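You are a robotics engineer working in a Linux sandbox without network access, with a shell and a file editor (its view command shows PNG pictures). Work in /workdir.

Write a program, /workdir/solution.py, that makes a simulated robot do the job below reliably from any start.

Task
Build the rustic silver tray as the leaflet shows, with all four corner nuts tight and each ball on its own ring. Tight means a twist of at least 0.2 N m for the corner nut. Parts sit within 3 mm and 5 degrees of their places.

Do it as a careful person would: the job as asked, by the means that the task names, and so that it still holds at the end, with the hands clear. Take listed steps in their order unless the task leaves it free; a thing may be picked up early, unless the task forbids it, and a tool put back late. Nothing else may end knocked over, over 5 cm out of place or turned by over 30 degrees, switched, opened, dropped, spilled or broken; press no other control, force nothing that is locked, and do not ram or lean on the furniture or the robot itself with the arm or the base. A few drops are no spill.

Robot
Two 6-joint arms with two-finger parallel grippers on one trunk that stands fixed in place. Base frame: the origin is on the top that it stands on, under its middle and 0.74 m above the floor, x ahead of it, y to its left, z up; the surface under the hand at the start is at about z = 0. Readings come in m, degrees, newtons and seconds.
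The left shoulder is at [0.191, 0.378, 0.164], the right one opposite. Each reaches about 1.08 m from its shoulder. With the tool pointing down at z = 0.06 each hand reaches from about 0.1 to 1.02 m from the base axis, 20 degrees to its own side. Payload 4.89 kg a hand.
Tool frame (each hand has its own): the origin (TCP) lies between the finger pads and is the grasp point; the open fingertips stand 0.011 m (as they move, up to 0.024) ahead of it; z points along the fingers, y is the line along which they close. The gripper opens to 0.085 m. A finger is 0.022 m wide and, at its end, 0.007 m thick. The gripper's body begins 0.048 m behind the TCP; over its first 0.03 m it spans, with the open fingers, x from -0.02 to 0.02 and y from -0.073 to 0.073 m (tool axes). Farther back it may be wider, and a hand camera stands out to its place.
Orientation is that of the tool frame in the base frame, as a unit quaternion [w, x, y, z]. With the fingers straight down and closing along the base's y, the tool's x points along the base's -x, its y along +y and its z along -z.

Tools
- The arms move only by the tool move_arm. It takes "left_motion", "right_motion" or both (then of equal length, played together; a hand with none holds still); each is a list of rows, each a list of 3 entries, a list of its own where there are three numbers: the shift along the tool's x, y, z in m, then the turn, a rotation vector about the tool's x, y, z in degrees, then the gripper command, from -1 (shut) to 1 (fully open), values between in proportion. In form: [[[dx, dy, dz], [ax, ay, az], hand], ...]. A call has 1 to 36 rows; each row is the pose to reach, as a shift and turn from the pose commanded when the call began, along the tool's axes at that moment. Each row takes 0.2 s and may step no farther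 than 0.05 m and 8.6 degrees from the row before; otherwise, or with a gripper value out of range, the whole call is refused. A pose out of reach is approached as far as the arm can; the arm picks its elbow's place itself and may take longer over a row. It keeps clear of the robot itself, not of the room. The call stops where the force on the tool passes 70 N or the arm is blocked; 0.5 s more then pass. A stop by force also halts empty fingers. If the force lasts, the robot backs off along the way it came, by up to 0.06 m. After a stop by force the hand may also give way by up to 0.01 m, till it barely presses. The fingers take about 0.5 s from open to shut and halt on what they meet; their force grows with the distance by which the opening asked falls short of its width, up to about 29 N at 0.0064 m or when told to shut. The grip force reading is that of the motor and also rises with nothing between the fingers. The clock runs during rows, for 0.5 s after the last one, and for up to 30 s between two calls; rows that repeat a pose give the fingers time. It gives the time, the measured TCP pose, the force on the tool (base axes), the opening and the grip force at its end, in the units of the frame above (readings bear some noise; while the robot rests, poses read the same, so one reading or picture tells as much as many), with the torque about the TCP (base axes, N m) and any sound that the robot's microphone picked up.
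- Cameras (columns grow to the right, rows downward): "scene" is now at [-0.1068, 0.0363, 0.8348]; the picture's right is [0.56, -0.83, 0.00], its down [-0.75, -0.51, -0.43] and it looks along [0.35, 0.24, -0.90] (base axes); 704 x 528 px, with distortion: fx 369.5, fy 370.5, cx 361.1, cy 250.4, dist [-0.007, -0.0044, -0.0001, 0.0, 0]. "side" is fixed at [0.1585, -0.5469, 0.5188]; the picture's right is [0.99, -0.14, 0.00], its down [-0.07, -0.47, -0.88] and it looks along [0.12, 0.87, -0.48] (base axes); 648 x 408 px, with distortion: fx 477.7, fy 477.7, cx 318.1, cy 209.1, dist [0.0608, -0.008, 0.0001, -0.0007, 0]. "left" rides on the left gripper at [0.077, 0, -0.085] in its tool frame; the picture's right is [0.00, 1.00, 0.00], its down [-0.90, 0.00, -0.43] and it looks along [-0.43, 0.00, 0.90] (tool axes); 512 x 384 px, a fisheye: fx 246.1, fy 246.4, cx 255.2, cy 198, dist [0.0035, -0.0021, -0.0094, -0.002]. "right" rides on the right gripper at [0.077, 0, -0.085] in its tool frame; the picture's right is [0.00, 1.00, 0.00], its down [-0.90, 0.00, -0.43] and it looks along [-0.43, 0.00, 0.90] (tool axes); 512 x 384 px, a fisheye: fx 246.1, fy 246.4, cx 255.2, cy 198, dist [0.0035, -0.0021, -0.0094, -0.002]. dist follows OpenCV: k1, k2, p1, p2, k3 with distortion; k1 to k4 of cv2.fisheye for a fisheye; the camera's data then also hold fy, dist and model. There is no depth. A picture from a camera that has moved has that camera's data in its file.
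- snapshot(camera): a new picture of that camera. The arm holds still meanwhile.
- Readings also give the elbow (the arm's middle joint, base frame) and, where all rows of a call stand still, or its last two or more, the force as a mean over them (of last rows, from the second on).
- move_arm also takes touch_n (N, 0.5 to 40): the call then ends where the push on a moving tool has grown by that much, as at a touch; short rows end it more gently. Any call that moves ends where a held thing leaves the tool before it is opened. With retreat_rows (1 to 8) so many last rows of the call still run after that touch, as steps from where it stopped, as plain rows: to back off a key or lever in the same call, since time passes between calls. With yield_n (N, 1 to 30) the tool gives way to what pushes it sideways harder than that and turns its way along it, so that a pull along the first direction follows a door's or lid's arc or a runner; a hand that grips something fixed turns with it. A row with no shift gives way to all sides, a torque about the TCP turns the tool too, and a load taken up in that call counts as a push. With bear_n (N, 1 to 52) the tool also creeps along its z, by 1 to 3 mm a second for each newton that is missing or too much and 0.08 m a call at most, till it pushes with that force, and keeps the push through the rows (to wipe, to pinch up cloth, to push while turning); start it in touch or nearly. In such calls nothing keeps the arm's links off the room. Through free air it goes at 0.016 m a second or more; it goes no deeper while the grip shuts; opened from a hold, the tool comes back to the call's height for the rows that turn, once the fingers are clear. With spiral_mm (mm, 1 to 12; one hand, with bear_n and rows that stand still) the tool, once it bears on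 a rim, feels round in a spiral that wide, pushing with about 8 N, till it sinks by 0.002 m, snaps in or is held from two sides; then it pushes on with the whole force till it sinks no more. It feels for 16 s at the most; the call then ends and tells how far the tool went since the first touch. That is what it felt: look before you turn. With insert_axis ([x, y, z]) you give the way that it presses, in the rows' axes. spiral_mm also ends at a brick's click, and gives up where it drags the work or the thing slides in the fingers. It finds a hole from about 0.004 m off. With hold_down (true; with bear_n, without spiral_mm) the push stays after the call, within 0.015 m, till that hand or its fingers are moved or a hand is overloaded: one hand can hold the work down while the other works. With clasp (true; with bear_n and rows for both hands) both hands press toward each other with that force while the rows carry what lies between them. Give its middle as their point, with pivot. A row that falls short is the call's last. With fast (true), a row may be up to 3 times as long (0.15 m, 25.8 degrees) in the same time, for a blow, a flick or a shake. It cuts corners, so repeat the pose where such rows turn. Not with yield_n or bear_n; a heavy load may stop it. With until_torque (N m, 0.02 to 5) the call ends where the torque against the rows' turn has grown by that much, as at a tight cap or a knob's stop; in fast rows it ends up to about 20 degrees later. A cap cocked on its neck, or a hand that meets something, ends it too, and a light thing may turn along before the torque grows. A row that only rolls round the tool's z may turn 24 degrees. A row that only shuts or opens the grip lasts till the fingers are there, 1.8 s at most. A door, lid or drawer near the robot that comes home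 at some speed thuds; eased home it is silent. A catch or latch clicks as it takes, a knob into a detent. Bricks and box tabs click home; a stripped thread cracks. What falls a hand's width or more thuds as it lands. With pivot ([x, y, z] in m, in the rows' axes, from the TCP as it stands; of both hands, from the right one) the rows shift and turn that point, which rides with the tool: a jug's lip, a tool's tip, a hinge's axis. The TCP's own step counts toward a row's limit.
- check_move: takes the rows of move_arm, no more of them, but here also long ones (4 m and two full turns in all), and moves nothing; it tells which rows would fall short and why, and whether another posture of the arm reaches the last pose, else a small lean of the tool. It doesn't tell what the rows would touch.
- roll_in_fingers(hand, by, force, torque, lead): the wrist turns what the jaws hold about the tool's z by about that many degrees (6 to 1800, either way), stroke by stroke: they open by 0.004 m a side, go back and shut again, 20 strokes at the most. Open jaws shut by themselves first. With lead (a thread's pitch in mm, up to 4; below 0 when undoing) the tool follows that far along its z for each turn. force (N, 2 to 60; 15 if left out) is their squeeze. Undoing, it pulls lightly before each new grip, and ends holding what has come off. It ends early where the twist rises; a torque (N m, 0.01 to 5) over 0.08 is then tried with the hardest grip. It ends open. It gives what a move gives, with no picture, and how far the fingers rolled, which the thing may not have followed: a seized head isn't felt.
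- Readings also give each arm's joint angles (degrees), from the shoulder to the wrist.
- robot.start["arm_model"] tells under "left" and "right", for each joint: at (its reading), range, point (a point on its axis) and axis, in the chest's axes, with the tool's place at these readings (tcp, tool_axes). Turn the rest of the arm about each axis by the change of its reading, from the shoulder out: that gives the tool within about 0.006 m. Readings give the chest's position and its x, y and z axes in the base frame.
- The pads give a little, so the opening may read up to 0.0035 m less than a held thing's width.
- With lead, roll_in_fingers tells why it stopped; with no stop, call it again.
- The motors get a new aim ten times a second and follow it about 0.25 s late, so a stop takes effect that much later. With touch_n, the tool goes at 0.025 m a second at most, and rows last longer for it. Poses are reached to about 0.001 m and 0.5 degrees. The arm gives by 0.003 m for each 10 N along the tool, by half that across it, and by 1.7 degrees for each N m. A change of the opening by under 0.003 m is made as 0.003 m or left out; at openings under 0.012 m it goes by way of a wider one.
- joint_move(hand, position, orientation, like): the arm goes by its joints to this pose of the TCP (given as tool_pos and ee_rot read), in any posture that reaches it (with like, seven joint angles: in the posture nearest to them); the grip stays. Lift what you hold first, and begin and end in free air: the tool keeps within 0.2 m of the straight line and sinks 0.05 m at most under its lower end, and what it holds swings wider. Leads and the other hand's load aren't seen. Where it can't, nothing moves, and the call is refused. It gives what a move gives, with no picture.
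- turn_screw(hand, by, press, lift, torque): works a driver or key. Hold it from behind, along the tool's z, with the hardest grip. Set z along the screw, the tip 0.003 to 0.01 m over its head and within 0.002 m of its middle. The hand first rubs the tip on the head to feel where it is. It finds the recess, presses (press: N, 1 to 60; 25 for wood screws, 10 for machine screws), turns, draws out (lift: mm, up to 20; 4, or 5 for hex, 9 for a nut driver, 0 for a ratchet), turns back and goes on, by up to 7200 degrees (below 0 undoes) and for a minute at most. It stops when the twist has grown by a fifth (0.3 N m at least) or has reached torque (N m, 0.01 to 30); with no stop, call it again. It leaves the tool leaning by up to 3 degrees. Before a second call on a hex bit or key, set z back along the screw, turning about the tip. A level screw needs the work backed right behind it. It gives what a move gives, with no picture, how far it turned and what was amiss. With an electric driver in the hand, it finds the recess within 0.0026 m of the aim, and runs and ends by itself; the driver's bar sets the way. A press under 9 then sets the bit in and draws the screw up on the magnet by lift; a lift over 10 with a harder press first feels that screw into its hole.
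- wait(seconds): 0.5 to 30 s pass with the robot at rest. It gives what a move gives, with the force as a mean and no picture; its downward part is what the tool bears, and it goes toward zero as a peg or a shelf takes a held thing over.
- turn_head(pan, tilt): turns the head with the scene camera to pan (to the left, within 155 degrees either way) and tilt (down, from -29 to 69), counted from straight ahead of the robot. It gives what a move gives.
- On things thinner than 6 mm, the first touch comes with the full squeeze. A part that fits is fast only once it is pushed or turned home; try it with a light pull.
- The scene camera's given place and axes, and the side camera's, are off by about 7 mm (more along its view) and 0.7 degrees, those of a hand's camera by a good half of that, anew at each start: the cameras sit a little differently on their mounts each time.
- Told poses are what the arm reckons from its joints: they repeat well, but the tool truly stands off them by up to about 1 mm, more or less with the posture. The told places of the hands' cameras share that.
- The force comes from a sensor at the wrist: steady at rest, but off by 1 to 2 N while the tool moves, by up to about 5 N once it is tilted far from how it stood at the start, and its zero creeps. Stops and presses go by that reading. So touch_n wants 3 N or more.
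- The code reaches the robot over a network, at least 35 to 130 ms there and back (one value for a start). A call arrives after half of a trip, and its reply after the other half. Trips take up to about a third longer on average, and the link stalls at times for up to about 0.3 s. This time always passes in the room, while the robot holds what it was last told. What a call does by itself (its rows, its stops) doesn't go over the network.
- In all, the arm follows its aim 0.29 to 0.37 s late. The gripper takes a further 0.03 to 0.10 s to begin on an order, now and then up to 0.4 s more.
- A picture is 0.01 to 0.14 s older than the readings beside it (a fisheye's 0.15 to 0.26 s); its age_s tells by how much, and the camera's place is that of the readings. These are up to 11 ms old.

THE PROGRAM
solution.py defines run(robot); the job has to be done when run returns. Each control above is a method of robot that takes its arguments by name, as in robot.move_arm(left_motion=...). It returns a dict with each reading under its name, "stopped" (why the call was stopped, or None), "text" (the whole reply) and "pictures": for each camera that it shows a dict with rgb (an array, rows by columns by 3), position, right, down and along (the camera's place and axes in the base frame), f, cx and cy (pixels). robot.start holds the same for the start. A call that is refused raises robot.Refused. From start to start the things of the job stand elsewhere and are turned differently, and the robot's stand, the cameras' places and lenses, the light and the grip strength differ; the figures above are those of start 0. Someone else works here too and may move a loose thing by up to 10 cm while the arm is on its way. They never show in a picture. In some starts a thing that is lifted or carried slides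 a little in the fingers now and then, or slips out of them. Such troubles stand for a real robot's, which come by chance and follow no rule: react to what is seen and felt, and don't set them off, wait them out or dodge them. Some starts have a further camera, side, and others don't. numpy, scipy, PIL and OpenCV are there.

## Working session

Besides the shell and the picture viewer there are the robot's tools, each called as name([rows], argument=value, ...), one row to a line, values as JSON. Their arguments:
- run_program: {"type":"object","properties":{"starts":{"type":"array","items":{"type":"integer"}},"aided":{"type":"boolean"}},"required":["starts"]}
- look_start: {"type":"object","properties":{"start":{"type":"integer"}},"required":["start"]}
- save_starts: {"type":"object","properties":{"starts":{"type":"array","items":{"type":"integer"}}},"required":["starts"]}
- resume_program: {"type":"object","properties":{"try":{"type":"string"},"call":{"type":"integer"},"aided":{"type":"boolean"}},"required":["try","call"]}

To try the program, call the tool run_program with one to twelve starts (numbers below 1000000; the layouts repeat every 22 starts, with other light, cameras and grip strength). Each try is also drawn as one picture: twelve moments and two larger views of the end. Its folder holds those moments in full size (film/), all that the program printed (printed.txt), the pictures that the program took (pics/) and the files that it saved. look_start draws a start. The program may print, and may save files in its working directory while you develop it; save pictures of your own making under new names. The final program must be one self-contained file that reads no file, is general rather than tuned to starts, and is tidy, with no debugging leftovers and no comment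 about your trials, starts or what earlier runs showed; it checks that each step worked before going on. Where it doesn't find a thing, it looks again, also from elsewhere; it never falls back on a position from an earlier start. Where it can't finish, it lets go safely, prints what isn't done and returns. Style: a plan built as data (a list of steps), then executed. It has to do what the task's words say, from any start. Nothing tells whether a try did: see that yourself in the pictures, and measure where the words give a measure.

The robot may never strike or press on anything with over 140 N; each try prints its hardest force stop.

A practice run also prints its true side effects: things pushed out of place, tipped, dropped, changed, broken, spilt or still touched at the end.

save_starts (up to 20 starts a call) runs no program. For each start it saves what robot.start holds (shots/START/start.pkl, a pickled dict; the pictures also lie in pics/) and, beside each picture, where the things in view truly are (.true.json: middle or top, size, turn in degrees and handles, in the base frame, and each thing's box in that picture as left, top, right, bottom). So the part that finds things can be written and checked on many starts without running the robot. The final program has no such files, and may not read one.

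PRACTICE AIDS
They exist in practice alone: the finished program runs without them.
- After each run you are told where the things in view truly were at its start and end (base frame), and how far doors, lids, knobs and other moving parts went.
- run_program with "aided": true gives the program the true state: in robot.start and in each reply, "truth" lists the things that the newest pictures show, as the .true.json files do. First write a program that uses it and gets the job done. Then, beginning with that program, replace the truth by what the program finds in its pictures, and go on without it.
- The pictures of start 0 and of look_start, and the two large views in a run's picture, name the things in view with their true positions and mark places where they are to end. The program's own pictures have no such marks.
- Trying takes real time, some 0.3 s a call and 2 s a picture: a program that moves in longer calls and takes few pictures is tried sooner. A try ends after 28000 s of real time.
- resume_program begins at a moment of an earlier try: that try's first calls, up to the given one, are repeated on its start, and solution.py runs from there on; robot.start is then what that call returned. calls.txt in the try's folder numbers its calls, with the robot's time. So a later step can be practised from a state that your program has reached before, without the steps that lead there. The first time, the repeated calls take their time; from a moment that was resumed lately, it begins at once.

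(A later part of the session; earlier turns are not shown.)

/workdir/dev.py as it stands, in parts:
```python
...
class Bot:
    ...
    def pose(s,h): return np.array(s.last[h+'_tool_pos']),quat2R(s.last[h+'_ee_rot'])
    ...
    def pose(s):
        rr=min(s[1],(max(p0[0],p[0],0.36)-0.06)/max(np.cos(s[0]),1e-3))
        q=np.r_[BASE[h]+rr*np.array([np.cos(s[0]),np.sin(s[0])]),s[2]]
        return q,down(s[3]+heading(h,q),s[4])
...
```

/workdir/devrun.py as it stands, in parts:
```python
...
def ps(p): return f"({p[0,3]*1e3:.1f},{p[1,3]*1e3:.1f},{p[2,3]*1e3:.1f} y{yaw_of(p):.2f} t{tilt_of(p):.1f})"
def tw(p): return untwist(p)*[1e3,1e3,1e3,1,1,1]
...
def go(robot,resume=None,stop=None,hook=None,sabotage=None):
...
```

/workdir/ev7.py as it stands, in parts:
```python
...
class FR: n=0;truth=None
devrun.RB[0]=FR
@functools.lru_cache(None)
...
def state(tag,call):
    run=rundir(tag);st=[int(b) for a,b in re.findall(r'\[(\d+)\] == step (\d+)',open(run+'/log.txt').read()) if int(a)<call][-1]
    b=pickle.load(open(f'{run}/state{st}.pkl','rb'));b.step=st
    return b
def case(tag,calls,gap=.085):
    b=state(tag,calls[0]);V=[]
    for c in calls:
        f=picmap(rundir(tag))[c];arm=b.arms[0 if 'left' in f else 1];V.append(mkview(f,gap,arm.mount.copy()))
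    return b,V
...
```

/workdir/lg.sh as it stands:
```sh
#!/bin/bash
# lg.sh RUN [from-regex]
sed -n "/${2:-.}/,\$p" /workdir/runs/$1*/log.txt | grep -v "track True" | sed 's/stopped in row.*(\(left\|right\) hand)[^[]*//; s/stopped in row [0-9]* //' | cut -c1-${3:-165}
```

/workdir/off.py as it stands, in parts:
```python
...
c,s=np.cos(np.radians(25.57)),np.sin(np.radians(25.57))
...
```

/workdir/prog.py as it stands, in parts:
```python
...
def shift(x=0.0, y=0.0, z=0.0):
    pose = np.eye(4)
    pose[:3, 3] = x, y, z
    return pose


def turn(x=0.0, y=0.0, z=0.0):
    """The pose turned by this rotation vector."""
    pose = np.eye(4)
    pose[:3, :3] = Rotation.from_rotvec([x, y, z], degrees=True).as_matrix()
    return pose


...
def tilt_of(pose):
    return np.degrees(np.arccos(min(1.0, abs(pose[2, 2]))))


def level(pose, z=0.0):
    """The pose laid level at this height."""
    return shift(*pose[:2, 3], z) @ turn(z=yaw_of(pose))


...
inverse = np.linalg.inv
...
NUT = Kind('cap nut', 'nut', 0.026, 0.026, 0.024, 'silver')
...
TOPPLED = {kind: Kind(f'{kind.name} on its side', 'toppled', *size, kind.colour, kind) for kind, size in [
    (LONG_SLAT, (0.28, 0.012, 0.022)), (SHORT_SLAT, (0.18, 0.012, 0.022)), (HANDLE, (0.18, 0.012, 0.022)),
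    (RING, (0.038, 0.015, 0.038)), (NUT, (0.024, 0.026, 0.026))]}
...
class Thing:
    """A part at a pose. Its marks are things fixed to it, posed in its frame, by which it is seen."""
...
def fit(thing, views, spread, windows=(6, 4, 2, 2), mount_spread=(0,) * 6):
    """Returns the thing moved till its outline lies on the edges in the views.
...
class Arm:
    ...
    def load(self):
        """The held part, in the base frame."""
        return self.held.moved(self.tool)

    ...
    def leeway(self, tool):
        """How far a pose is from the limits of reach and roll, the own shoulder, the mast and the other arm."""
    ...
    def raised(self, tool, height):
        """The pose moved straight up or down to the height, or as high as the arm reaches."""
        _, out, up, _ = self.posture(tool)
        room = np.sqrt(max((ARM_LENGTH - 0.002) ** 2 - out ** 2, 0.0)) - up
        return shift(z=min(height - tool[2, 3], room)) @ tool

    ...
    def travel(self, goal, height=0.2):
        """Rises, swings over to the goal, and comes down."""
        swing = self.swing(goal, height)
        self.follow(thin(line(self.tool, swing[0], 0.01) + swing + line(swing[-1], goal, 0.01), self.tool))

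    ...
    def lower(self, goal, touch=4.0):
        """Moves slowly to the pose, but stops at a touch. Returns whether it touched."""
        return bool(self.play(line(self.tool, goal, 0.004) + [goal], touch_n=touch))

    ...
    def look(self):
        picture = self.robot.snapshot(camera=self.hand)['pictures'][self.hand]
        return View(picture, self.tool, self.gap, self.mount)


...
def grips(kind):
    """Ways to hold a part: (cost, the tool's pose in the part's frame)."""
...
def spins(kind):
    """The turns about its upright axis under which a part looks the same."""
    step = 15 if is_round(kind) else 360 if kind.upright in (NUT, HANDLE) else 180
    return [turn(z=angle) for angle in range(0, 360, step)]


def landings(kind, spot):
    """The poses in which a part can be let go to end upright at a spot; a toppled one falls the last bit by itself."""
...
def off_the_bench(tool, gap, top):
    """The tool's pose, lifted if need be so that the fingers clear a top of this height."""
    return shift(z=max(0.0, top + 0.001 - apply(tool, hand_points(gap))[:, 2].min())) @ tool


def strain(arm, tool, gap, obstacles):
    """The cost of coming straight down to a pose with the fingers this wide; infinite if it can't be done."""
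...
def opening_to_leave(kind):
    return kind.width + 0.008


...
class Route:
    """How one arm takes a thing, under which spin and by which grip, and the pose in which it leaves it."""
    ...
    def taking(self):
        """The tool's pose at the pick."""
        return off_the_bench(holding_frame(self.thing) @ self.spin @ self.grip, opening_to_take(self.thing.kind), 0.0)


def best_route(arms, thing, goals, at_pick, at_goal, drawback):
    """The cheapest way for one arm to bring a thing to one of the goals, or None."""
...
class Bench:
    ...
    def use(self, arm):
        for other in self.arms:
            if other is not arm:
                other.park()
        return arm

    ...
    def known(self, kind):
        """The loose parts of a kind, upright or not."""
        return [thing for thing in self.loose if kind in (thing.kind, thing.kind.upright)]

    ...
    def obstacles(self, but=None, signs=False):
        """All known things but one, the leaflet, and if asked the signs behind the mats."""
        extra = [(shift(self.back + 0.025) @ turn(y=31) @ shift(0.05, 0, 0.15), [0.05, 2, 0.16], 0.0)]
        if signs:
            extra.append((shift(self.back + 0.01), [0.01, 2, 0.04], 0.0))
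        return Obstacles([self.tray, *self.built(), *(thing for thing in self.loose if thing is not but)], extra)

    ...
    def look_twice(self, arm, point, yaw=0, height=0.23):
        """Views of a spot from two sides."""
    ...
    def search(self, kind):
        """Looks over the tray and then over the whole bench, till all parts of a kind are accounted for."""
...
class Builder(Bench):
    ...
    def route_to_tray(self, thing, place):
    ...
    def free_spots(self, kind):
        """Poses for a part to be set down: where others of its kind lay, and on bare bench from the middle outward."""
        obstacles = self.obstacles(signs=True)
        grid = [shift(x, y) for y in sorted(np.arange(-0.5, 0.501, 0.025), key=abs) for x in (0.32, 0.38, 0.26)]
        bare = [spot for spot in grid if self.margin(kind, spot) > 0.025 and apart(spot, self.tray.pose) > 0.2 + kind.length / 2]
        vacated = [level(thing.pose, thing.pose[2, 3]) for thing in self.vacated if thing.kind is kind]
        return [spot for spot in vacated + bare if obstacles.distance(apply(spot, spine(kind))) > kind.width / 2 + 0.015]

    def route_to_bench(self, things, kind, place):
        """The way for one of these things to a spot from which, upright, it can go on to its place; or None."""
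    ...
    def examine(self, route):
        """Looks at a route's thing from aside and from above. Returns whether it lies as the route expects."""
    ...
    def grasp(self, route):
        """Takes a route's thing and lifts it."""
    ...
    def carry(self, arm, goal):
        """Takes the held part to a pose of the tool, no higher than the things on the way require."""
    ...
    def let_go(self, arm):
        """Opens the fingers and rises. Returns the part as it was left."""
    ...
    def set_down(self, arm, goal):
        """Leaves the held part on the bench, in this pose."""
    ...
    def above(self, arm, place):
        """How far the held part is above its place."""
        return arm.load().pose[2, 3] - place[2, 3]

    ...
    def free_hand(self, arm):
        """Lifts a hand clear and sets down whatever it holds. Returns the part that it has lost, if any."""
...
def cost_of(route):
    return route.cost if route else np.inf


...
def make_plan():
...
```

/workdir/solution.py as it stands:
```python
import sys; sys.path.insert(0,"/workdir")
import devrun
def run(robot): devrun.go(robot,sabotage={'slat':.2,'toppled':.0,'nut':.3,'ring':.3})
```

View /workdir/v/m1.png

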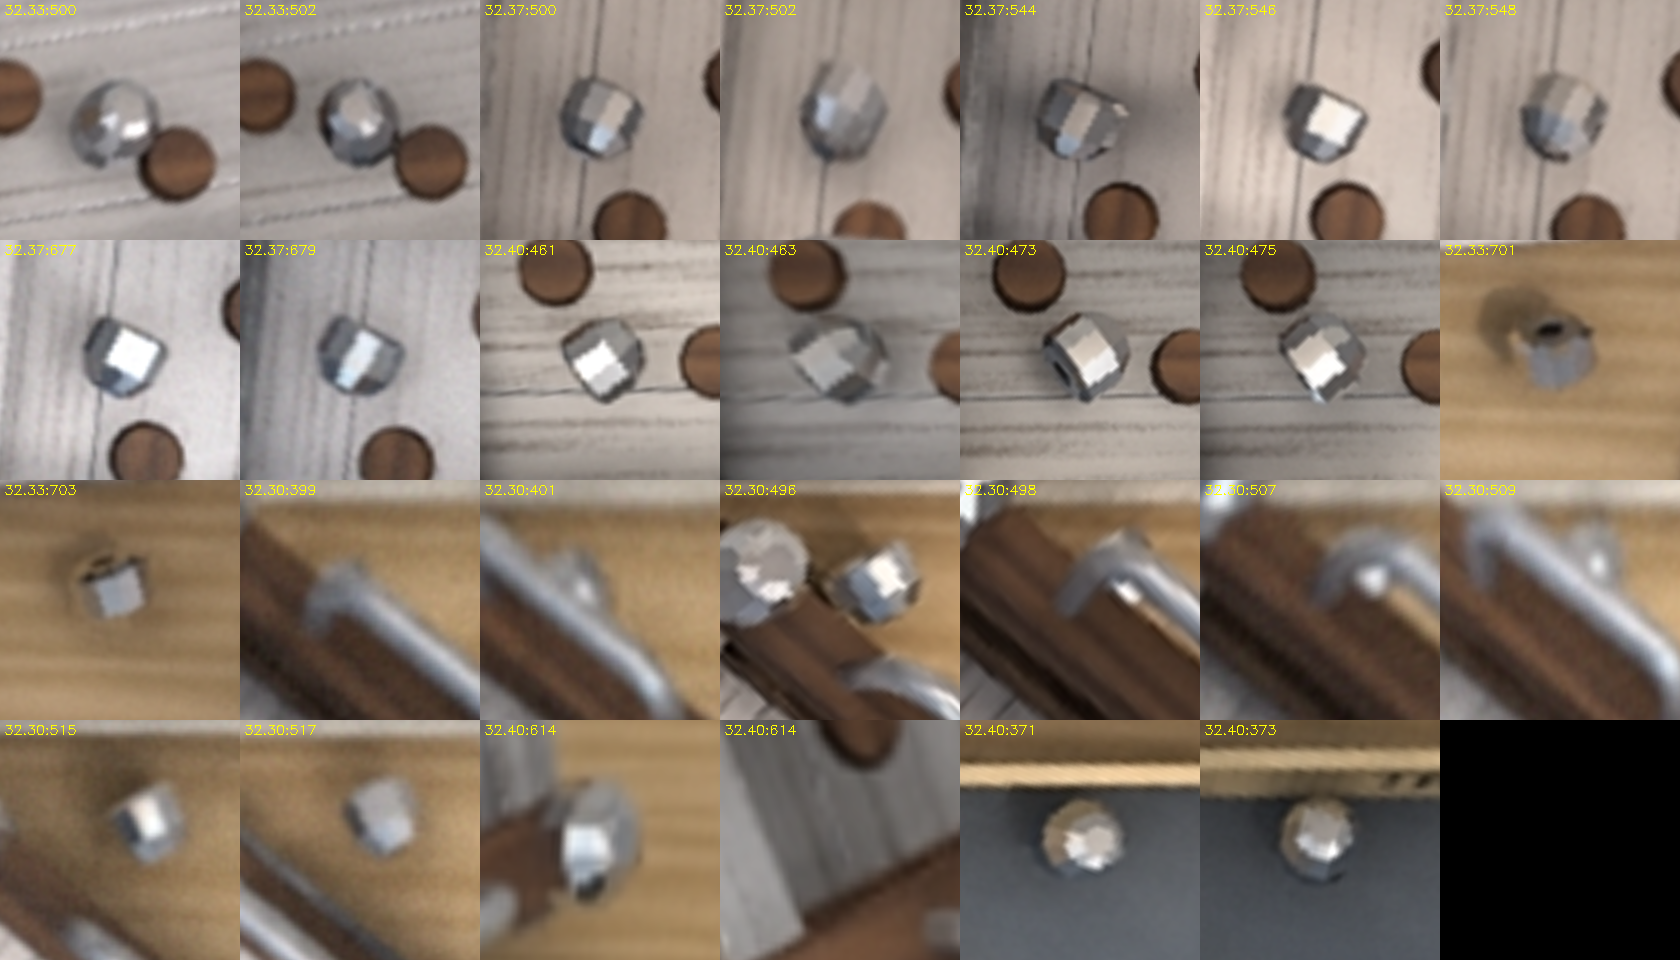

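```bash
cd /workdir; sed -i 's/^devrun.RB\[0\]=FR$/devrun.RB[0]=FR;P.fit=devrun._fit/' ev7.py; python3 ev8.py
```

```text
32.33 (500, 502) UP 0.80 (360.1,-177.3,12.3 y-0.00 t0.0)  TOP 0.65 (360.2,-177.4,11.1 y-33.24 t0.0)
32.33 (514, 516) UP 0.78 (360.0,-178.3,12.9 y-0.00 t0.0)  TOP 0.57 (359.8,-178.6,12.1 y-33.96 t0.0)
32.37 (500, 502) UP 0.63 (329.3,-239.2,13.8 y-0.00 t0.0)  TOP 0.67 (326.2,-238.2,11.1 y151.02 t0.0)
32.37 (514, 516) UP 0.58 (327.6,-240.7,14.8 y-0.00 t0.0)  TOP 0.72 (324.8,-238.7,12.0 y153.23 t0.0)
32.37 (542, 544) UP 0.55 (327.2,-239.2,14.2 y-0.00 t0.0)  TOP 0.69 (325.5,-238.9,12.2 y156.88 t0.0)
32.37 (677, 679) UP 0.72 (327.6,-239.0,13.4 y-0.00 t0.0)  TOP 0.70 (326.8,-238.8,12.4 y149.52 t0.0)
32.37 (681, 683) UP 0.54 (328.8,-238.6,13.3 y-0.00 t0.0)  TOP 0.62 (326.9,-238.1,11.6 y155.01 t0.0)
32.40 (461, 463) UP 0.60 (372.5,419.1,10.8 y-0.00 t0.0)  TOP 0.67 (372.0,417.5,11.6 y-156.65 t0.0)
32.40 (473, 475) UP 0.51 (376.1,419.6,11.0 y-0.00 t0.0)  TOP 0.61 (376.6,416.0,12.0 y-54.83 t0.0)
32.33 (701, 703) UP 0.60 (331.5,-374.4,-0.1 y-0.00 t0.0)  TOP 0.61 (333.9,-371.4,0.2 y120.93 t0.0)
32.33 (747, 749) UP 0.57 (330.6,-374.2,0.1 y-0.00 t0.0)  TOP 0.60 (331.6,-372.7,0.4 y23.32 t0.0)
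32.30 (515, 517) UP 0.54 (516.1,-299.9,0.6 y-0.00 t0.0)  TOP 0.61 (514.0,-300.0,-2.2 y-153.77 t0.0)
32.40 (371, 373) UP 0.56 (454.5,96.2,6.4 y-0.00 t0.0)  TOP 0.52 (460.4,94.3,9.8 y179.94 t0.0)
32.40 (502, 504) UP 0.62 (454.6,95.9,7.8 y-0.00 t0.0)  TOP 0.55 (456.0,96.8,7.5 y178.76 t0.0)
32.30 (246, 248) UP 0.48 (331.1,-522.5,6.3 y-0.00 t0.0)  TOP 0.48 (332.4,-520.4,7.3 y-148.01 t0.0)
32.30 (317, 319) UP 0.48 (427.3,-518.0,6.6 y-0.00 t0.0)  TOP 0.44 (426.5,-516.9,6.9 y-57.65 t0.0)
32.30 (386, 388) UP 0.47 (478.6,-522.6,4.9 y-0.00 t0.0)  TOP 0.43 (477.4,-521.3,6.4 y-57.12 t0.0)
32.37 (337, 339) UP 0.56 (258.0,-622.5,6.2 y-0.00 t0.0)  TOP 0.50 (258.0,-621.4,6.1 y-28.78 t0.0)
32.37 (405, 407) UP 0.59 (499.7,-611.9,6.9 y-0.00 t0.0)  TOP 0.49 (499.8,-611.7,6.1 y-27.61 t0.0)
32.37 (472, 474) UP 0.51 (303.7,-623.5,6.6 y-0.00 t0.0)  TOP 0.45 (304.3,-619.0,7.6 y-143.81 t0.0)
32.40 (276, 278) UP 0.53 (438.8,69.6,6.2 y-0.00 t0.0)  TOP 0.42 (438.3,70.3,6.3 y-19.85 t0.0)
32.40 (290, 292) UP 0.54 (282.1,28.2,6.3 y-0.00 t0.0)  TOP 0.44 (281.9,30.3,6.9 y-57.29 t0.0)
32.40 (359, 361) UP 0.54 (433.9,56.6,6.0 y-0.00 t0.0)  TOP 0.44 (433.3,59.0,8.0 y-61.13 t0.0)
32.27 (440, 442) UP 0.46 (404.3,-521.5,7.5 y-0.00 t0.0)  TOP 0.44 (403.9,-521.0,7.7 y-58.27 t0.0)
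32.27 (455, 457) UP 0.46 (477.9,-522.2,6.4 y-0.00 t0.0)  TOP 0.45 (477.1,-520.5,8.3 y-54.62 t0.0)
32.27 (532, 534) UP 0.45 (405.6,-522.2,6.0 y-0.00 t0.0)  TOP 0.46 (406.8,-521.3,6.8 y-140.09 t0.0)
30.17 (301, 303) UP 0.45 (353.4,29.4,7.0 y-0.00 t0.0)  TOP 0.49 (353.2,30.6,7.7 y-54.70 t0.0)
30.17 (378, 380) UP 0.59 (183.5,39.1,5.8 y-0.00 t0.0)  TOP 0.56 (183.2,39.8,6.1 y-41.40 t0.0)
30.17 (453, 455) UP 0.41 (280.2,29.9,7.0 y-0.00 t0.0)  TOP 0.48 (280.6,30.7,6.6 y-54.83 t0.0)
```

View /workdir/v/m1.png

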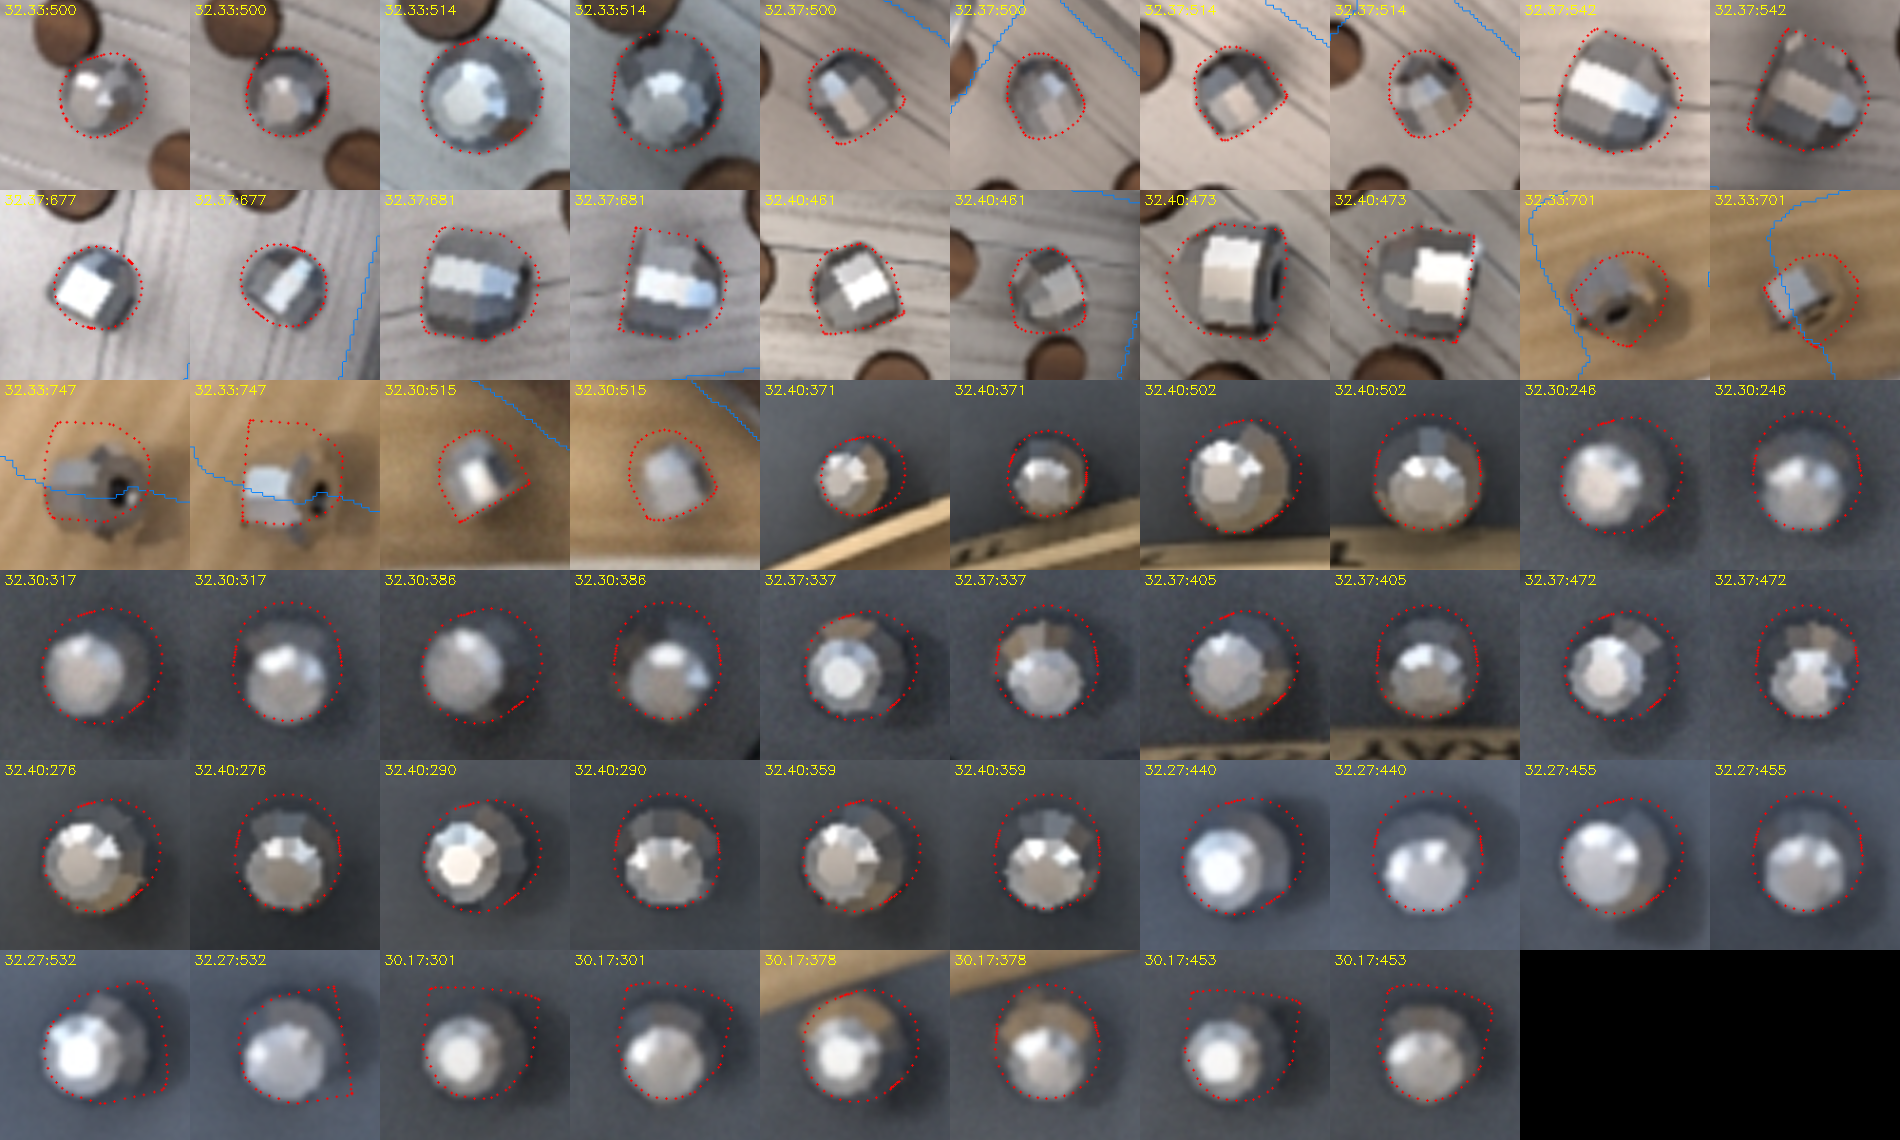

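```bash
cd /workdir; python3 - <<'E'
import re,glob,collections
picks=collections.Counter();drops=collections.Counter()
for f in sorted(glob.glob('runs/0[23]*/log.txt')):
    L=open(f).read().split('\n');kind=None;out=[];n=0;ph=0
    for l in L:
        m=re.search(r'choose (.*?) (left|right) cost',l)
        if m: kind=m.group(1)
        if 'examine True' in l: picks[kind]+=1;n+=1;ph=0
        if '  held [' in l: ph+=1
        if 'STOP' in l and 'left the tool' in l: drops[kind]+=1;out.append(f'{kind}#{n}/ph{ph}/'+re.search(r'row (\d+)',l).group(1))
    if n>3: print(f[5:-8],n,out)
print({k:(drops[k],picks[k]) for k in picks})
E
```

```text
020_start16 9 []
023_start3 11 ['cap nut#11/ph4/6']
023_start7 5 []
024_start0 21 []
024_start10 17 []
024_start17 9 ['long slat#2/ph2/6', 'short slat#5/ph1/6', 'short slat#6/ph0/5']
024_start3 5 ['short slat#4/ph0/5']
024_start7 11 []
024_start8 20 []
027_start17 4 ['long slat#1/ph3/16', 'long slat#3/ph1/6', 'long slat#4/ph0/5']
028_start0 18 []
028_start10 26 []
028_start17 24 ['long slat#6/ph1/3']
028_start23 18 []
028_start3 19 []
028_start61 10 ['long slat#6/ph0/5']
028_start7 8 []
028_start8 19 []
030_start1 23 ['long slat#1/ph0/5']
030_start10 19 []
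030_start11 24 []
030_start17 21 []
030_start2 22 []
030_start4 23 ['short slat#4/ph0/5', 'short slat#6/ph1/24']
030_start6 19 []
030_start61 16 ['short slat#3/ph0/5', 'cap nut#12/ph0/5']
030_start7 21 []
030_start9 5 ['long slat#3/ph1/12']
032_start27 34 ['short slat#6/ph1/5', 'ring#25/ph1/16']
032_start30 13 []
032_start33 21 ['cap nut#16/ph1/10']
032_start36 22 []
032_start37 18 ['cap nut#18/ph1/12']
032_start40 17 ['cap nut#10/ph0/5', 'cap nut#17/ph1/1']
032_start44 5 ['long slat#2/ph2/6']
{'cap nut': (6, 139), 'ring': (1, 83), 'white ball': (0, 30), 'long slat': (9, 152), 'short slat': (7, 71), 'handle': (0, 66), 'large silver ball': (0, 19), 'small silver ball': (0, 11), 'gold ball': (0, 9)}
```

```bash
cd /workdir; cat > t13.py <<'E'
from ev7 import *
b,V=case('32.44',(157,159))
b.loose=[t for t in b.loose if t.kind is not SHORT_SLAT]
kind,place=make_plan()[5].arguments
for t in [Thing(TOPPLED[SHORT_SLAT],shift(.3976,.4866,.0128)@turn(z=-2.58)),Thing(TOPPLED[SHORT_SLAT],shift(.395,.491,0)@turn(z=-2))]:
    b.loose.append(t)
    ob=b.obstacles(t,signs=True);arm=b.arms[0]
    for c,g in list(grips(t.kind))[:6]: print(c,[(round(strain(arm,t.pose@s@g,.026,ob),2),round(arm.leeway(t.pose@s@g),3)) for s in spins(t.kind)])
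    print([ps(s) for s in b.free_spots(SHORT_SLAT)][:8], b.route_to_bench([t],kind,place) is not None);b.loose.pop()
print([ps(t.pose) for t in b.vacated])
for sp in b.free_spots(SHORT_SLAT)[:8]:
    print(ps(sp),cost_of(b.route_to_tray(Thing(SHORT_SLAT,sp),place)))
E
python3 t13.py; ./lg.sh 032_start27 "step 2" 200 | grep -v "twist\|misfit\|held \[\|bear\|carry\|slip_on" | head -90
```

```text
0.0 [(0.0, np.float64(0.028)), (0.0, np.float64(0.102))]
0.96 [(0.0, np.float64(0.034)), (0.0, np.float64(0.14))]
0.96 [(0.0, np.float64(0.022)), (0.0, np.float64(0.052))]
1.92 [(np.float64(0.83), np.float64(0.004)), (np.float64(0.08), np.float64(0.145))]
1.92 [(np.float64(0.16), np.float64(0.017)), (np.float64(0.95), np.float64(0.004))]
2.72 [(inf, np.float64(-0.034)), (np.float64(0.17), np.float64(0.149))]
['(353.4,779.1,8.7 y-6.56 t0.0)', '(320.0,-175.0,0.0 y-0.00 t0.0)', '(260.0,-175.0,0.0 y-0.00 t0.0)', '(320.0,-200.0,0.0 y-0.00 t0.0)', '(260.0,-200.0,0.0 y-0.00 t0.0)', '(320.0,-225.0,0.0 y-0.00 t0.0)', '(260.0,-225.0,0.0 y-0.00 t0.0)', '(320.0,-250.0,0.0 y-0.00 t0.0)'] False
0.0 [(0.0, np.float64(0.028)), (0.0, np.float64(0.095))]
0.96 [(0.0, np.float64(0.035)), (0.0, np.float64(0.135))]
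0.96 [(np.float64(0.05), np.float64(0.022)), (np.float64(0.11), np.float64(0.045))]
1.92 [(inf, np.float64(-0.003)), (np.float64(0.09), np.float64(0.145))]
1.92 [(np.float64(0.2), np.float64(0.017)), (inf, np.float64(-0.003))]
2.72 [(inf, np.float64(-0.041)), (np.float64(0.17), np.float64(0.148))]
['(353.4,779.1,8.7 y-6.56 t0.0)', '(320.0,-175.0,0.0 y-0.00 t0.0)', '(260.0,-175.0,0.0 y-0.00 t0.0)', '(320.0,-200.0,0.0 y-0.00 t0.0)', '(260.0,-200.0,0.0 y-0.00 t0.0)', '(320.0,-225.0,0.0 y-0.00 t0.0)', '(260.0,-225.0,0.0 y-0.00 t0.0)', '(320.0,-250.0,0.0 y-0.00 t0.0)'] True
['(318.3,623.0,9.1 y-0.02 t0.4)', '(318.2,530.7,9.1 y-0.01 t0.4)', '(318.1,577.0,8.5 y0.04 t0.7)', '(353.4,779.1,8.7 y-6.56 t1.8)']
(353.4,779.1,8.7 y-6.56 t0.0) 0.9163949436790081
(320.0,-175.0,0.0 y-0.00 t0.0) 1.0782867114073507
(260.0,-175.0,0.0 y-0.00 t0.0) 1.321472930949947
(320.0,-200.0,0.0 y-0.00 t0.0) 0.9032746142876793
(260.0,-200.0,0.0 y-0.00 t0.0) 0.9032746142876793
(320.0,-225.0,0.0 y-0.00 t0.0) 0.9032746142876793
(260.0,-225.0,0.0 y-0.00 t0.0) 0.9032746142876793
(320.0,-250.0,0.0 y-0.00 t0.0) 0.9032746142876793
[61] == step 2 layer 1: long slat 1 clock 191.8 real 210
[61] choose long slat right cost 1.82 (367.8,-19.5,8.6 y0.06 t0.1) tool (337.8,-19.6,34.3 y0.06 t0.1) -> (429.6,-163.4,37.7 y148.08 t0.0)
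[65]   examine True (368.3,-19.7,9.2 y0.05 t1.3) 0.91
[79]   touch (428.9,-163.2,38.0 y148.09 t0.2) dz 3.7
[86]   sighted True z 13.1 t0.4 0.79
[86] ## done: layer 1: long slat 1
[86] == step 3 layer 1: long slat 2 clock 239.5 real 246
[86] choose long slat right cost 1.58 (367.8,72.5,8.4 y0.05 t0.1) tool (337.8,72.5,34.2 y0.05 t0.1) -> (350.6,-291.1,37.7 y148.16 t0.0)
[90]   examine True (368.0,72.2,9.2 y0.04 t1.4) 0.89
[98]   SABOTAGE long slat (326.1,-275.0,101.0 y-31.82 t0.3)
[98] ## layer 1: long slat 2: slipped (sabotage)
[104]   note cap nut(441.6,-318.9,7.6 y-0.00 t0.0)0.41 cap nut(222.5,-180.4,7.8 y-0.00 t0.0)0.37
[104]   note long slat(332.7,-249.1,11.9 y-32.27 t3.5)0.81
[104]   looked round long slat [ 326. -275.] missing False TILTED 
[108]   sighted False z 15.6 t0.6 0.38
[108] choose long slat right cost 1.14 (332.7,-249.1,11.9 y-32.27 t3.5) tool (307.8,-232.2,37.5 y-32.26 t1.7) -> (299.3,-259.4,37.7 y-31.83 t0.0)
[112]   examine False (334.0,-247.9,12.3 y-32.28 t2.3) 0.74
[112] choose long slat right cost 1.14 (334.0,-247.9,12.3 y-32.28 t2.3) tool (308.3,-232.5,38.0 y-32.27 t1.2) -> (299.3,-259.4,37.7 y-31.83 t0.0)
[116]   examine True (334.4,-247.7,12.6 y-32.30 t3.8) 0.75
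[118]   touch (308.8,-232.3,40.4 y-32.78 t2.2) dz 1.9
[122]   SABOTAGE long slat (334.5,-247.5,105.0 y147.22 t2.2)
[122] ## layer 1: long slat 2: slipped (sabotage)
[128]   note cap nut(221.3,-183.0,8.0 y-0.00 t0.0)0.40 cap nut(441.1,-317.4,8.0 y-0.00 t0.0)0.39
[128]   note long slat(333.3,-249.3,13.8 y-31.50 t1.3)0.83
[128]   looked round long slat [ 335. -248.] missing False TILTED 
[132]   sighted False z 14.2 t0.2 0.40
[132] choose long slat left cost 2.03 (333.3,-249.3,13.8 y-31.50 t1.3) tool (307.8,-234.1,39.9 y-31.49 t0.9) -> (350.4,-290.9,37.7 y148.17 t0.0)
[138]   examine True (333.2,-247.8,12.5 y-31.60 t2.9) 0.85
[140]   touch (307.0,-232.4,40.4 y-31.80 t1.5) dz 2.1
[151]   touch (351.9,-289.2,61.0 y148.31 t0.2) dz 22.7
[153]   touch (351.9,-289.3,41.4 y148.31 t0.3) dz 3.2
[160]   sighted True z 12.0 t0.0 0.87
[160] ## done: layer 1: long slat 2
[160] == step 4 layer 2: short slat 1 clock 440.9 real 414
[160] choose short slat right cost 1.78 (352.7,164.4,7.9 y0.20 t0.2) tool (352.7,164.4,33.6 y0.20 t0.2) -> (471.3,-274.5,49.7 y-121.59 t0.0)
[167]   examine True (353.2,164.4,9.0 y0.18 t0.2) 0.92
[179]   touch (470.6,-275.4,50.5 y-121.43 t0.3) dz 3.7
[186]   sighted True z 25.1 t0.2 0.67
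[186] ## done: layer 2: short slat 1
[186] == step 5 layer 2: short slat 2 clock 510.3 real 441
[186] choose short slat right cost 0.93 (352.7,210.3,7.7 y0.17 t0.3) tool (352.5,210.3,33.4 y0.17 t0.3) -> (258.3,-144.1,49.7 y-121.52 t0.0)
[190]   examine True (353.0,210.5,8.7 y0.08 t0.9) 0.92
[196]   SOUND ['heard: thud']
[196]   STOP 
[196] ## layer 2: short slat 2: the right arm did not get to [ 0.26 -0.14  0.13]: 
[202]   note long slat(368.2,118.3,9.5 y0.00 t0.3)0.90
[202]   note short slat(349.6,181.6,8.5 y-9.17 t0.3)0.88
[202]   looked round short slat [344. 134.] missing False TILTED 
[206]   sighted False z 20.3 t2.5 0.18
[206] choose short slat right cost 1.04 (349.6,181.6,8.5 y-9.17 t0.3) tool (349.5,181.7,34.2 y-9.17 t0.3) -> (258.7,-144.2,49.7 y58.54 t0.0)
[210]   examine True (349.9,182.6,9.2 y-9.14 t1.6) 0.91
[218]   SOUND ['heard: thud']
[219]   SABOTAGE short slat (302.6,-37.3,105.9 y-142.50 t0.3)
[219] ## layer 2: short slat 2: slipped (sabotage)
[225]   note long slat(367.4,117.6,9.4 y0.11 t0.2)0.88 cap nut(239.0,25.1,8.2 y-0.00 t0.0)0.37
[225]   note short slat(324.3,33.4,20.5 y21.16 t1.8)0.86
[225]   looked round short slat [303. -37.] missing False TILTED 
[229]   sighted False z 24.6 t0.8 0.16
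[229] choose short slat right cost 3.13 (324.3,33.4,20.5 y21.16 t1.8) tool (324.0,33.8,46.2 y-158.83 t0.9) -> (258.7,-144.2,49.7 y58.54 t0.0)
[233]   examine True (324.5,33.6,20.4 y21.24 t3.0) 0.91
[245]   touch (258.6,-144.1,50.0 y58.57 t0.4) dz 3.4
[252]   sighted True z 24.2 t0.1 0.71
[252] ## done: layer 2: short slat 2
[252] == step 6 layer 3: long slat 1 clock 656.9 real 559
[252] choose long slat right cost 1.52 (367.8,26.4,8.1 y0.11 t0.1) tool (337.8,26.3,33.8 y0.11 t0.1) -> (430.7,-161.0,61.7 y148.55 t0.0)
[256]   examine True (368.1,26.4,9.1 y0.11 t0.4) 0.89
[269]   touch (430.9,-161.0,62.5 y148.57 t0.4) dz 3.7
[276]   sighted True z 36.8 t0.0 0.77
[276] ## done: layer 3: long slat 1
[276] == step 7 layer 3: long slat 2 clock 701.5 real 579
[276] choose long slat right cost 1.24 (367.4,117.6,9.4 y0.11 t0.2) tool (337.5,117.5,35.2 y0.11 t0.2) -> (352.6,-289.1,61.7 y148.48 t0.0)
[280]   examine True (368.0,118.2,9.1 y0.04 t1.2) 0.91
[294]   touch (352.7,-287.9,61.9 y148.68 t0.3) dz 3.8
[301]   sighted True z 36.1 t0.0 0.82
[301] ## done: layer 3: long slat 2
[301] == step 8 layer 4: handle 1 clock 749.1 real 601
[301] choose handle right cost 4.80 (353.0,-468.1,8.5 y-0.16 t0.3) tool (352.9,-468.1,34.2 y-0.16 t0.3) -> (473.7,-273.7,73.7 y-121.41 t0.0)
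[305]   examine True (353.7,-467.6,8.3 y0.04 t0.4) 0.77
[320]   touch (473.5,-274.2,74.0 y-121.33 t0.1) dz 3.1
[327]   sighted True z 48.5 t0.3 0.39
[327] ## done: layer 4: handle 1
[327] == step 9 layer 4: handle 2 clock 796.0 real 624
[327] choose handle right cost 1.09 (353.2,-417.8,7.9 y0.03 t0.5) tool (352.9,-417.8,33.6 y0.03 t0.5) -> (259.9,-143.5,73.7 y-121.47 t0.0)
[331]   examine True (353.8,-417.9,8.2 y0.21 t0.3) 0.83
[336]   SABOTAGE handle (354.1,-418.2,58.6 y-179.66 t0.2)
[336] ## layer 4: handle 2: slipped (sabotage)
[342]   note cap nut(404.9,-522.8,7.7 y-0.00 t0.0)0.62 cap nut(477.9,-521.6,7.1 y-0.00 t0.0)0.61
[342]   note handle(353.9,-418.4,8.8 y0.02 t0.9)0.75
[342]   looked round handle [ 354. -418.] missing False TILTED 
[342] choose handle right cost 1.45 (353.9,-418.4,8.8 y0.02 t0.9) tool (353.9,-418.6,34.6 y-179.98 t0.4) -> (259.9,-143.5,73.7 y-121.47 t0.0)
```

```bash
cd /workdir; sed -n '620,626p' runs/032_start33/calls.txt | cut -c1-400; ls runs/032_start33 | head -30; python3 - <<'E'
from ev7 import *
b=state('32.27',1000);print({k:v for k,v in b.arms[0].readings.items() if k not in('text','truth','pictures','arm_model')})
E
grep -h "slip_on True\|screwed" runs/032_start27/log.txt | cut -c1-150 | head
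```

```text
620 1370.2 s move_arm
621 1372.8 s move_arm
622 1374.3 s move_arm
623 1376.2 s move_arm
624 1376.3 s snapshot
625 1379.0 s move_arm
626 1380.5 s move_arm
calls.txt
film
film.png
fits.pkl
log.txt
pics
printed.txt
solution.py
state1.pkl
state10.pkl
state11.pkl
state12.pkl
state13.pkl
state2.pkl
state3.pkl
state4.pkl
state5.pkl
state6.pkl
state7.pkl
state8.pkl
state9.pkl
{'stopped': None, 'clock': 2204.5, 'left_tool_pos': [-0.3559, 0.6598, 0.3004], 'left_ee_rot': [0.002, 0.993, -0.119, -0.001], 'left_wrist_force': [0.8, 0.2, 0.6], 'left_moment': [-0.01, 0.14, -0.04], 'left_finger_gap': 0.0459, 'left_gripper_force': 0.1, 'left_joint angles': [-166.1, -3.8, 0.0, 100.5, 96.8, 90.2, 0.2], 'left_elbow': [0.0889, 0.42, 0.5882], 'right_tool_pos': [0.4022, -0.2068, 0.1706], 'right_ee_rot': [0.001, -0.371, 0.928, 0.001], 'right_wrist_force': [0.7, 0.1, 0.5], 'right_moment': [-0.01, 0.09, 0.02], 'right_finger_gap': 0.0479, 'right_gripper_force': 0.0, 'right_joint angles': [12.4, -9.9, 0.0, 125.7, 115.8, 89.9, -31.2], 'right_elbow': [-0.013, -0.429, 0.583], 'chest position': [0.0001, -0.0, 0.1641], 'chest axes': [[1.0, 0.0, 0.0], [0.0, 1.0, 0.0], [0.0, 0.0, 1.0]], 'head pan, tilt': [-24.1, 53.1], 'left_mean force': [0.71, -0.02, 0.63], 'right_mean force': [-0.01, 0.16, 0.77], "right joints allow a turn about the tool's z of": [200.0, -140.0], "left joints allow a turn about the tool's z of": [170.0, -170.0], 'stopped in row 5 (right hand)': "the force on the tool changed by as much as was asked; the commanded pose now lies on the row's line, as far along as the tool got", 'stopped in row 6 (right hand)': "the force on the tool changed by as much as was asked; the commanded pose now lies on the row's line, as far along as the tool got", 'stopped in row 9 (right hand)': "the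 force on the tool changed by as much as was asked; the commanded pose now lies on the row's line, as far along as the tool got", 'stopped in row 6 (left hand)': "the force on the tool changed by as much as was asked; the commanded pose now lies on the row's line, as far along as the tool got", 'stopped in row 3 (left hand)': "the force on the tool changed by as much as was asked; the commanded pose now lies on the row's line, as far along as the tool got", 'stopped in row 7 (right hand)': "the force on the tool changed by as much as was asked; the commanded pose now lies on the row's line, as far along as the tool got", 'heard': 'thud', 'stopped in row 4 (right hand)': "the force on the tool changed by as much as was asked; the commanded pose now lies on the row's line, as far along as the tool got", 'stopped in row 2 (right hand)': "the force on the tool changed by as much as was asked; the commanded pose now lies on the row's line, as far along as the tool got", 'stopped in row 9 (left hand)': "the force on the tool changed by as much as was asked; the commanded pose now lies on the row's line, as far along as the tool got", 'stopped in row 3 (right hand)': "the force on the tool changed by as much as was asked; the commanded pose now lies on the row's line, as far along as the tool got", 'stopped in row 16 (right hand)': 'the held thing left the tool; the commanded pose is now the measured one', 'stopped in row 7 (left hand)': "the force on the tool changed by as much as was asked; the commanded pose now lies on the row's line, as far along as the tool got", 'stopped in row 5 (left hand)': "the force on the tool changed by as much as was asked; the commanded pose now lies on the row's line, as far along as the tool got"}
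[79]   slip_on True held z 12.7 grip 22.6 F[ 0.7 -0.1  0.9] M[0.11 0.26 0.02] gap 0.0221
[153]   slip_on True held z 12.2 grip 23.1 F[ 0.5 -0.3  0.5] M[0.04 0.01 0.03] gap 0.0221
[179]   slip_on True held z 24.7 grip 22.5 F[0.7 0.3 1. ] M[-0.03  0.    0.01] gap 0.0221
[245]   slip_on True held z 24.4 grip 23.0 F[0.  0.1 1.5] M[-0.08  0.07  0.01] gap 0.0221
[269]   slip_on True held z 36.6 grip 23.4 F[0.4 0.1 0.9] M[-0.06 -0.05  0.04] gap 0.0221
[294]   slip_on True held z 36.8 grip 23.0 F[0.4 0.1 0.5] M[-0.08 -0.02  0.  ] gap 0.0221
[320]   slip_on True held z 48.1 grip 22.7 F[ 0.3 -0.1  1.6] M[0.   0.03 0.01] gap 0.0221
[431]   slip_on True held z 50.7 grip 22.6 F[0.2 0.4 0.7] M[-0.03  0.01  0.07] gap 0.0221
[528]   screwed held z 60.4 grip 22.6 F[ 0.2 -3.1  1. ] M[-0.06  0.05  0.22] gap 0.0267
[603]   screwed held z 58.5 grip 22.8 F[ 1.7 -2.4  0.5] M[-0.11  0.01  0.16] gap 0.0267
```

```bash
cd /workdir; grep "== step 1[04]" runs/032_start27/log.txt runs/032_start37/log.txt runs/032_start40/log.txt runs/032_start30/log.txt; cat > exp3.py <<'E'
import devrun,pickle
from devrun import *
TN=TOPPLED[NUT];REC=[]
def fz(a): return a.readings[a.hand+'_wrist_force'][2]
def shots(b,arm,p,tag,pose):
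    V=b.look_twice(arm,p,0)+b.look_twice(arm,p,90);REC.append((tag,'far',[v.call for v in V],pose));return V
def hook(b):
    arm=b.use(b.arms[1]);nuts=sorted(b.known(NUT),key=lambda t:-t.pose[0,3]);print([ps(t.pose) for t in nuts])
    spots=[(shift(.40,.03,.008),20),(shift(.33,.09,.008),-100),(shift(.42,.14,.008),140),(shift(.30,.17,.008),-30)]
    for i,(nut,(spot,yaw)) in enumerate(zip(nuts,spots)):
      try:
        cost,grip=list(grips(NUT))[-1];ob=b.obstacles(nut,signs=True)
        spin=min(spins(NUT),key=lambda s:strain(arm,nut.pose@s@grip,.04,ob))
        r=Route(0,arm,nut,spin,grip,None)
        if not b.examine(r): print('no nut',i);continue
        z0=fz(arm);b.grasp(r);print('weight',z0-fz(arm));REC.append((i,'held up',[RB[0].n],arm.load().pose))
        goals=[spot@turn(z=yaw)@shift(z=.015)@turn(y=s*68)@shift(z=-.01) for s in (1,-1)]
        k=int(np.argmin([tilt_of(g@grip) for g in goals]));b.set_down(arm,goals[k]);b.loose.pop()
        pose=spot@turn(z=yaw+180*k);V=shots(b,arm,spot[:2,3],i,pose)
        t=fit(Thing(TN,pose),V,[.01,.01,0,0,0,3],(10,6,4,2,2));print(i,'laid',ps(pose),ps(t.pose),'%.2f'%t.score)
        b.loose.append(t);ob=b.obstacles(t,signs=True)
        sp=level(spot,.008)
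        r=best_route([arm],t,landings(TN,sp),ob,ob,lambda a,tool:.1*tilt_of(tool))
        tool=r.taking();arm.opening=.06;above=arm.raised(tool,.15);arm.travel(above@shift(0,.06));v1=arm.look();arm.go(above);v2=arm.look();REC.append((i,'near',[v1.call,v2.call],t.pose))
        b.grasp(r);print('gap',arm.gap,'grip',tw(r.grip));REC.append((i,'held side',[RB[0].n],arm.load().pose))
        goal=r.goal
        if i==3: goal=goal@turn(y=85)
        tool=off_the_bench(goal@inverse(arm.held.pose),opening_to_leave(TN),0.0);b.carry(arm,shift(z=.03)@tool);arm.lower(shift(z=-.006)@tool);b.let_go(arm)
        V=shots(b,arm,spot[:2,3],i,sp);b.loose.append(Thing(NUT,sp))
      except Trouble as e: print(i,e);b.free_hand(arm)
    pickle.dump(REC,open('rec.pkl','wb'));print([(r[0],r[1],r[2]) for r in REC])
E
printf 'import sys; sys.path.insert(0,"/workdir")\nimport devrun,exp3\ndef run(robot): devrun.go(robot,resume=("032_start30",10),stop=10,hook=exp3.hook)\n' > solution.py
```

```text
runs/032_start27/log.txt:[438] == step 10 cap nut 1 clock 1063.8 real 768
runs/032_start27/log.txt:[788] == step 14 ring 1 clock 1818.8 real 1301
runs/032_start37/log.txt:[335] == step 10 cap nut 1 clock 676.1 real 555
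runs/032_start40/log.txt:[274] == step 10 cap nut 1 clock 601.6 real 517
runs/032_start30/log.txt:[244] == step 10 cap nut 1 clock 522.6 real 403
```

resume_program(try="032_start30", call=244, aided=true)

```text
start 30: the program ran to its end; ended at 848 s after 146 calls; force stops 0; side effects: none; picture: runs/033_start30/film.png
truly, at the start (base frame, m): plank floor middle [0.311, -0.226, 0.035], turned -163.0 degrees; long slat middle [0.368, -0.024, 0.014], turned 1.0 degrees; long slat middle [0.367, 0.022, 0.014], turned 1.0 degrees; long slat middle [0.366, 0.068, 0.014], turned 1.0 degrees; long slat middle [0.365, 0.114, 0.014], turned 1.0 degrees; short slat middle [0.349, 0.16, 0.014], turned 1.0 degrees; short slat middle [0.349, 0.206, 0.014], turned 1.0 degrees; tray handle middle [0.353, -0.418, 0.03], turned 0.0 degrees; tray handle middle [0.353, -0.468, 0.03], turned 0.0 degrees; ball ring middle [0.227, -0.559, 0.016], turned -90.0 degrees; white plastered ball middle [0.258, -0.643, 0.033], turned -90.0 degrees; ball ring middle [0.489, -0.472, 0.016], turned 83.0 degrees; large silver ball middle [0.331, -0.643, 0.039], turned -90.0 degrees; ball ring middle [0.422, -0.579, 0.016], turned -90.0 degrees; small silver ball middle [0.404, -0.643, 0.029], turned -90.0 degrees; ball ring middle [0.495, -0.579, 0.016], turned -90.0 degrees
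truly, at the end (base frame, m): plank floor middle [0.363, -0.213, 0.035], turned 141.0 degrees; long slat middle [0.315, -0.272, 0.018], turned 141.0 degrees; long slat middle [0.316, -0.272, 0.042], turned 141.0 degrees; long slat middle [0.41, -0.155, 0.018], turned 141.0 degrees; long slat middle [0.41, -0.155, 0.042], turned 141.0 degrees; short slat middle [0.266, -0.134, 0.03], turned 51.0 degrees; short slat middle [0.46, -0.292, 0.03], turned -129.0 degrees; tray handle middle [0.266, -0.135, 0.07], turned 51.0 degrees; tray handle middle [0.46, -0.292, 0.07], turned -129.0 degrees; ball ring middle [0.227, -0.559, 0.016], turned -90.0 degrees; white plastered ball middle [0.258, -0.643, 0.033], turned -90.0 degrees; ball ring middle [0.489, -0.472, 0.016], turned 83.0 degrees; large silver ball middle [0.331, -0.643, 0.039], turned -90.0 degrees; ball ring middle [0.422, -0.579, 0.016], turned -90.0 degrees; small silver ball middle [0.404, -0.643, 0.029], turned -90.0 degrees; ball ring middle [0.495, -0.579, 0.016], turned -90.0 degrees
['(476.6,-524.1,7.4 y-0.00 t0.0)', '(427.4,-518.6,7.7 y-0.00 t0.0)', '(331.3,-523.4,7.7 y-0.00 t0.0)', '(232.9,-507.7,7.8 y-0.00 t0.0)']
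weight 0.29999999999999993
0 laid (400.0,30.0,8.0 y20.00 t0.0) (397.4,31.8,8.0 y19.96 t0.0) 0.05
0 the fingers missed the cap nut on its side
weight 0.3
1 laid (330.0,90.0,8.0 y-100.00 t0.0) (330.3,91.6,8.0 y-100.07 t0.0) 0.06
1 the fingers missed the cap nut on its side
weight -0.19999999999999996
2 laid (420.0,140.0,8.0 y140.00 t0.0) (418.1,139.0,8.0 y140.02 t0.0) 0.07
2 the fingers missed the cap nut on its side
weight 0.5
3 laid (300.0,170.0,8.0 y-30.00 t0.0) (305.8,169.8,8.0 y-30.08 t0.0) 0.06
3 the fingers missed the cap nut on its side
[(0, 'held up', [253]), (0, 'far', [260, 262, 264, 266]), (0, 'near', [268, 270]), (1, 'held up', [289]), (1, 'far', [295, 297, 299, 301]), (1, 'near', [304, 306]), (2, 'held up', [326]), (2, 'far', [332, 334, 336, 338]), (2, 'near', [340, 342]), (3, 'held up', [361]), (3, 'far', [368, 370, 372, 374]), (3, 'near', [376, 378])]
real 156
```

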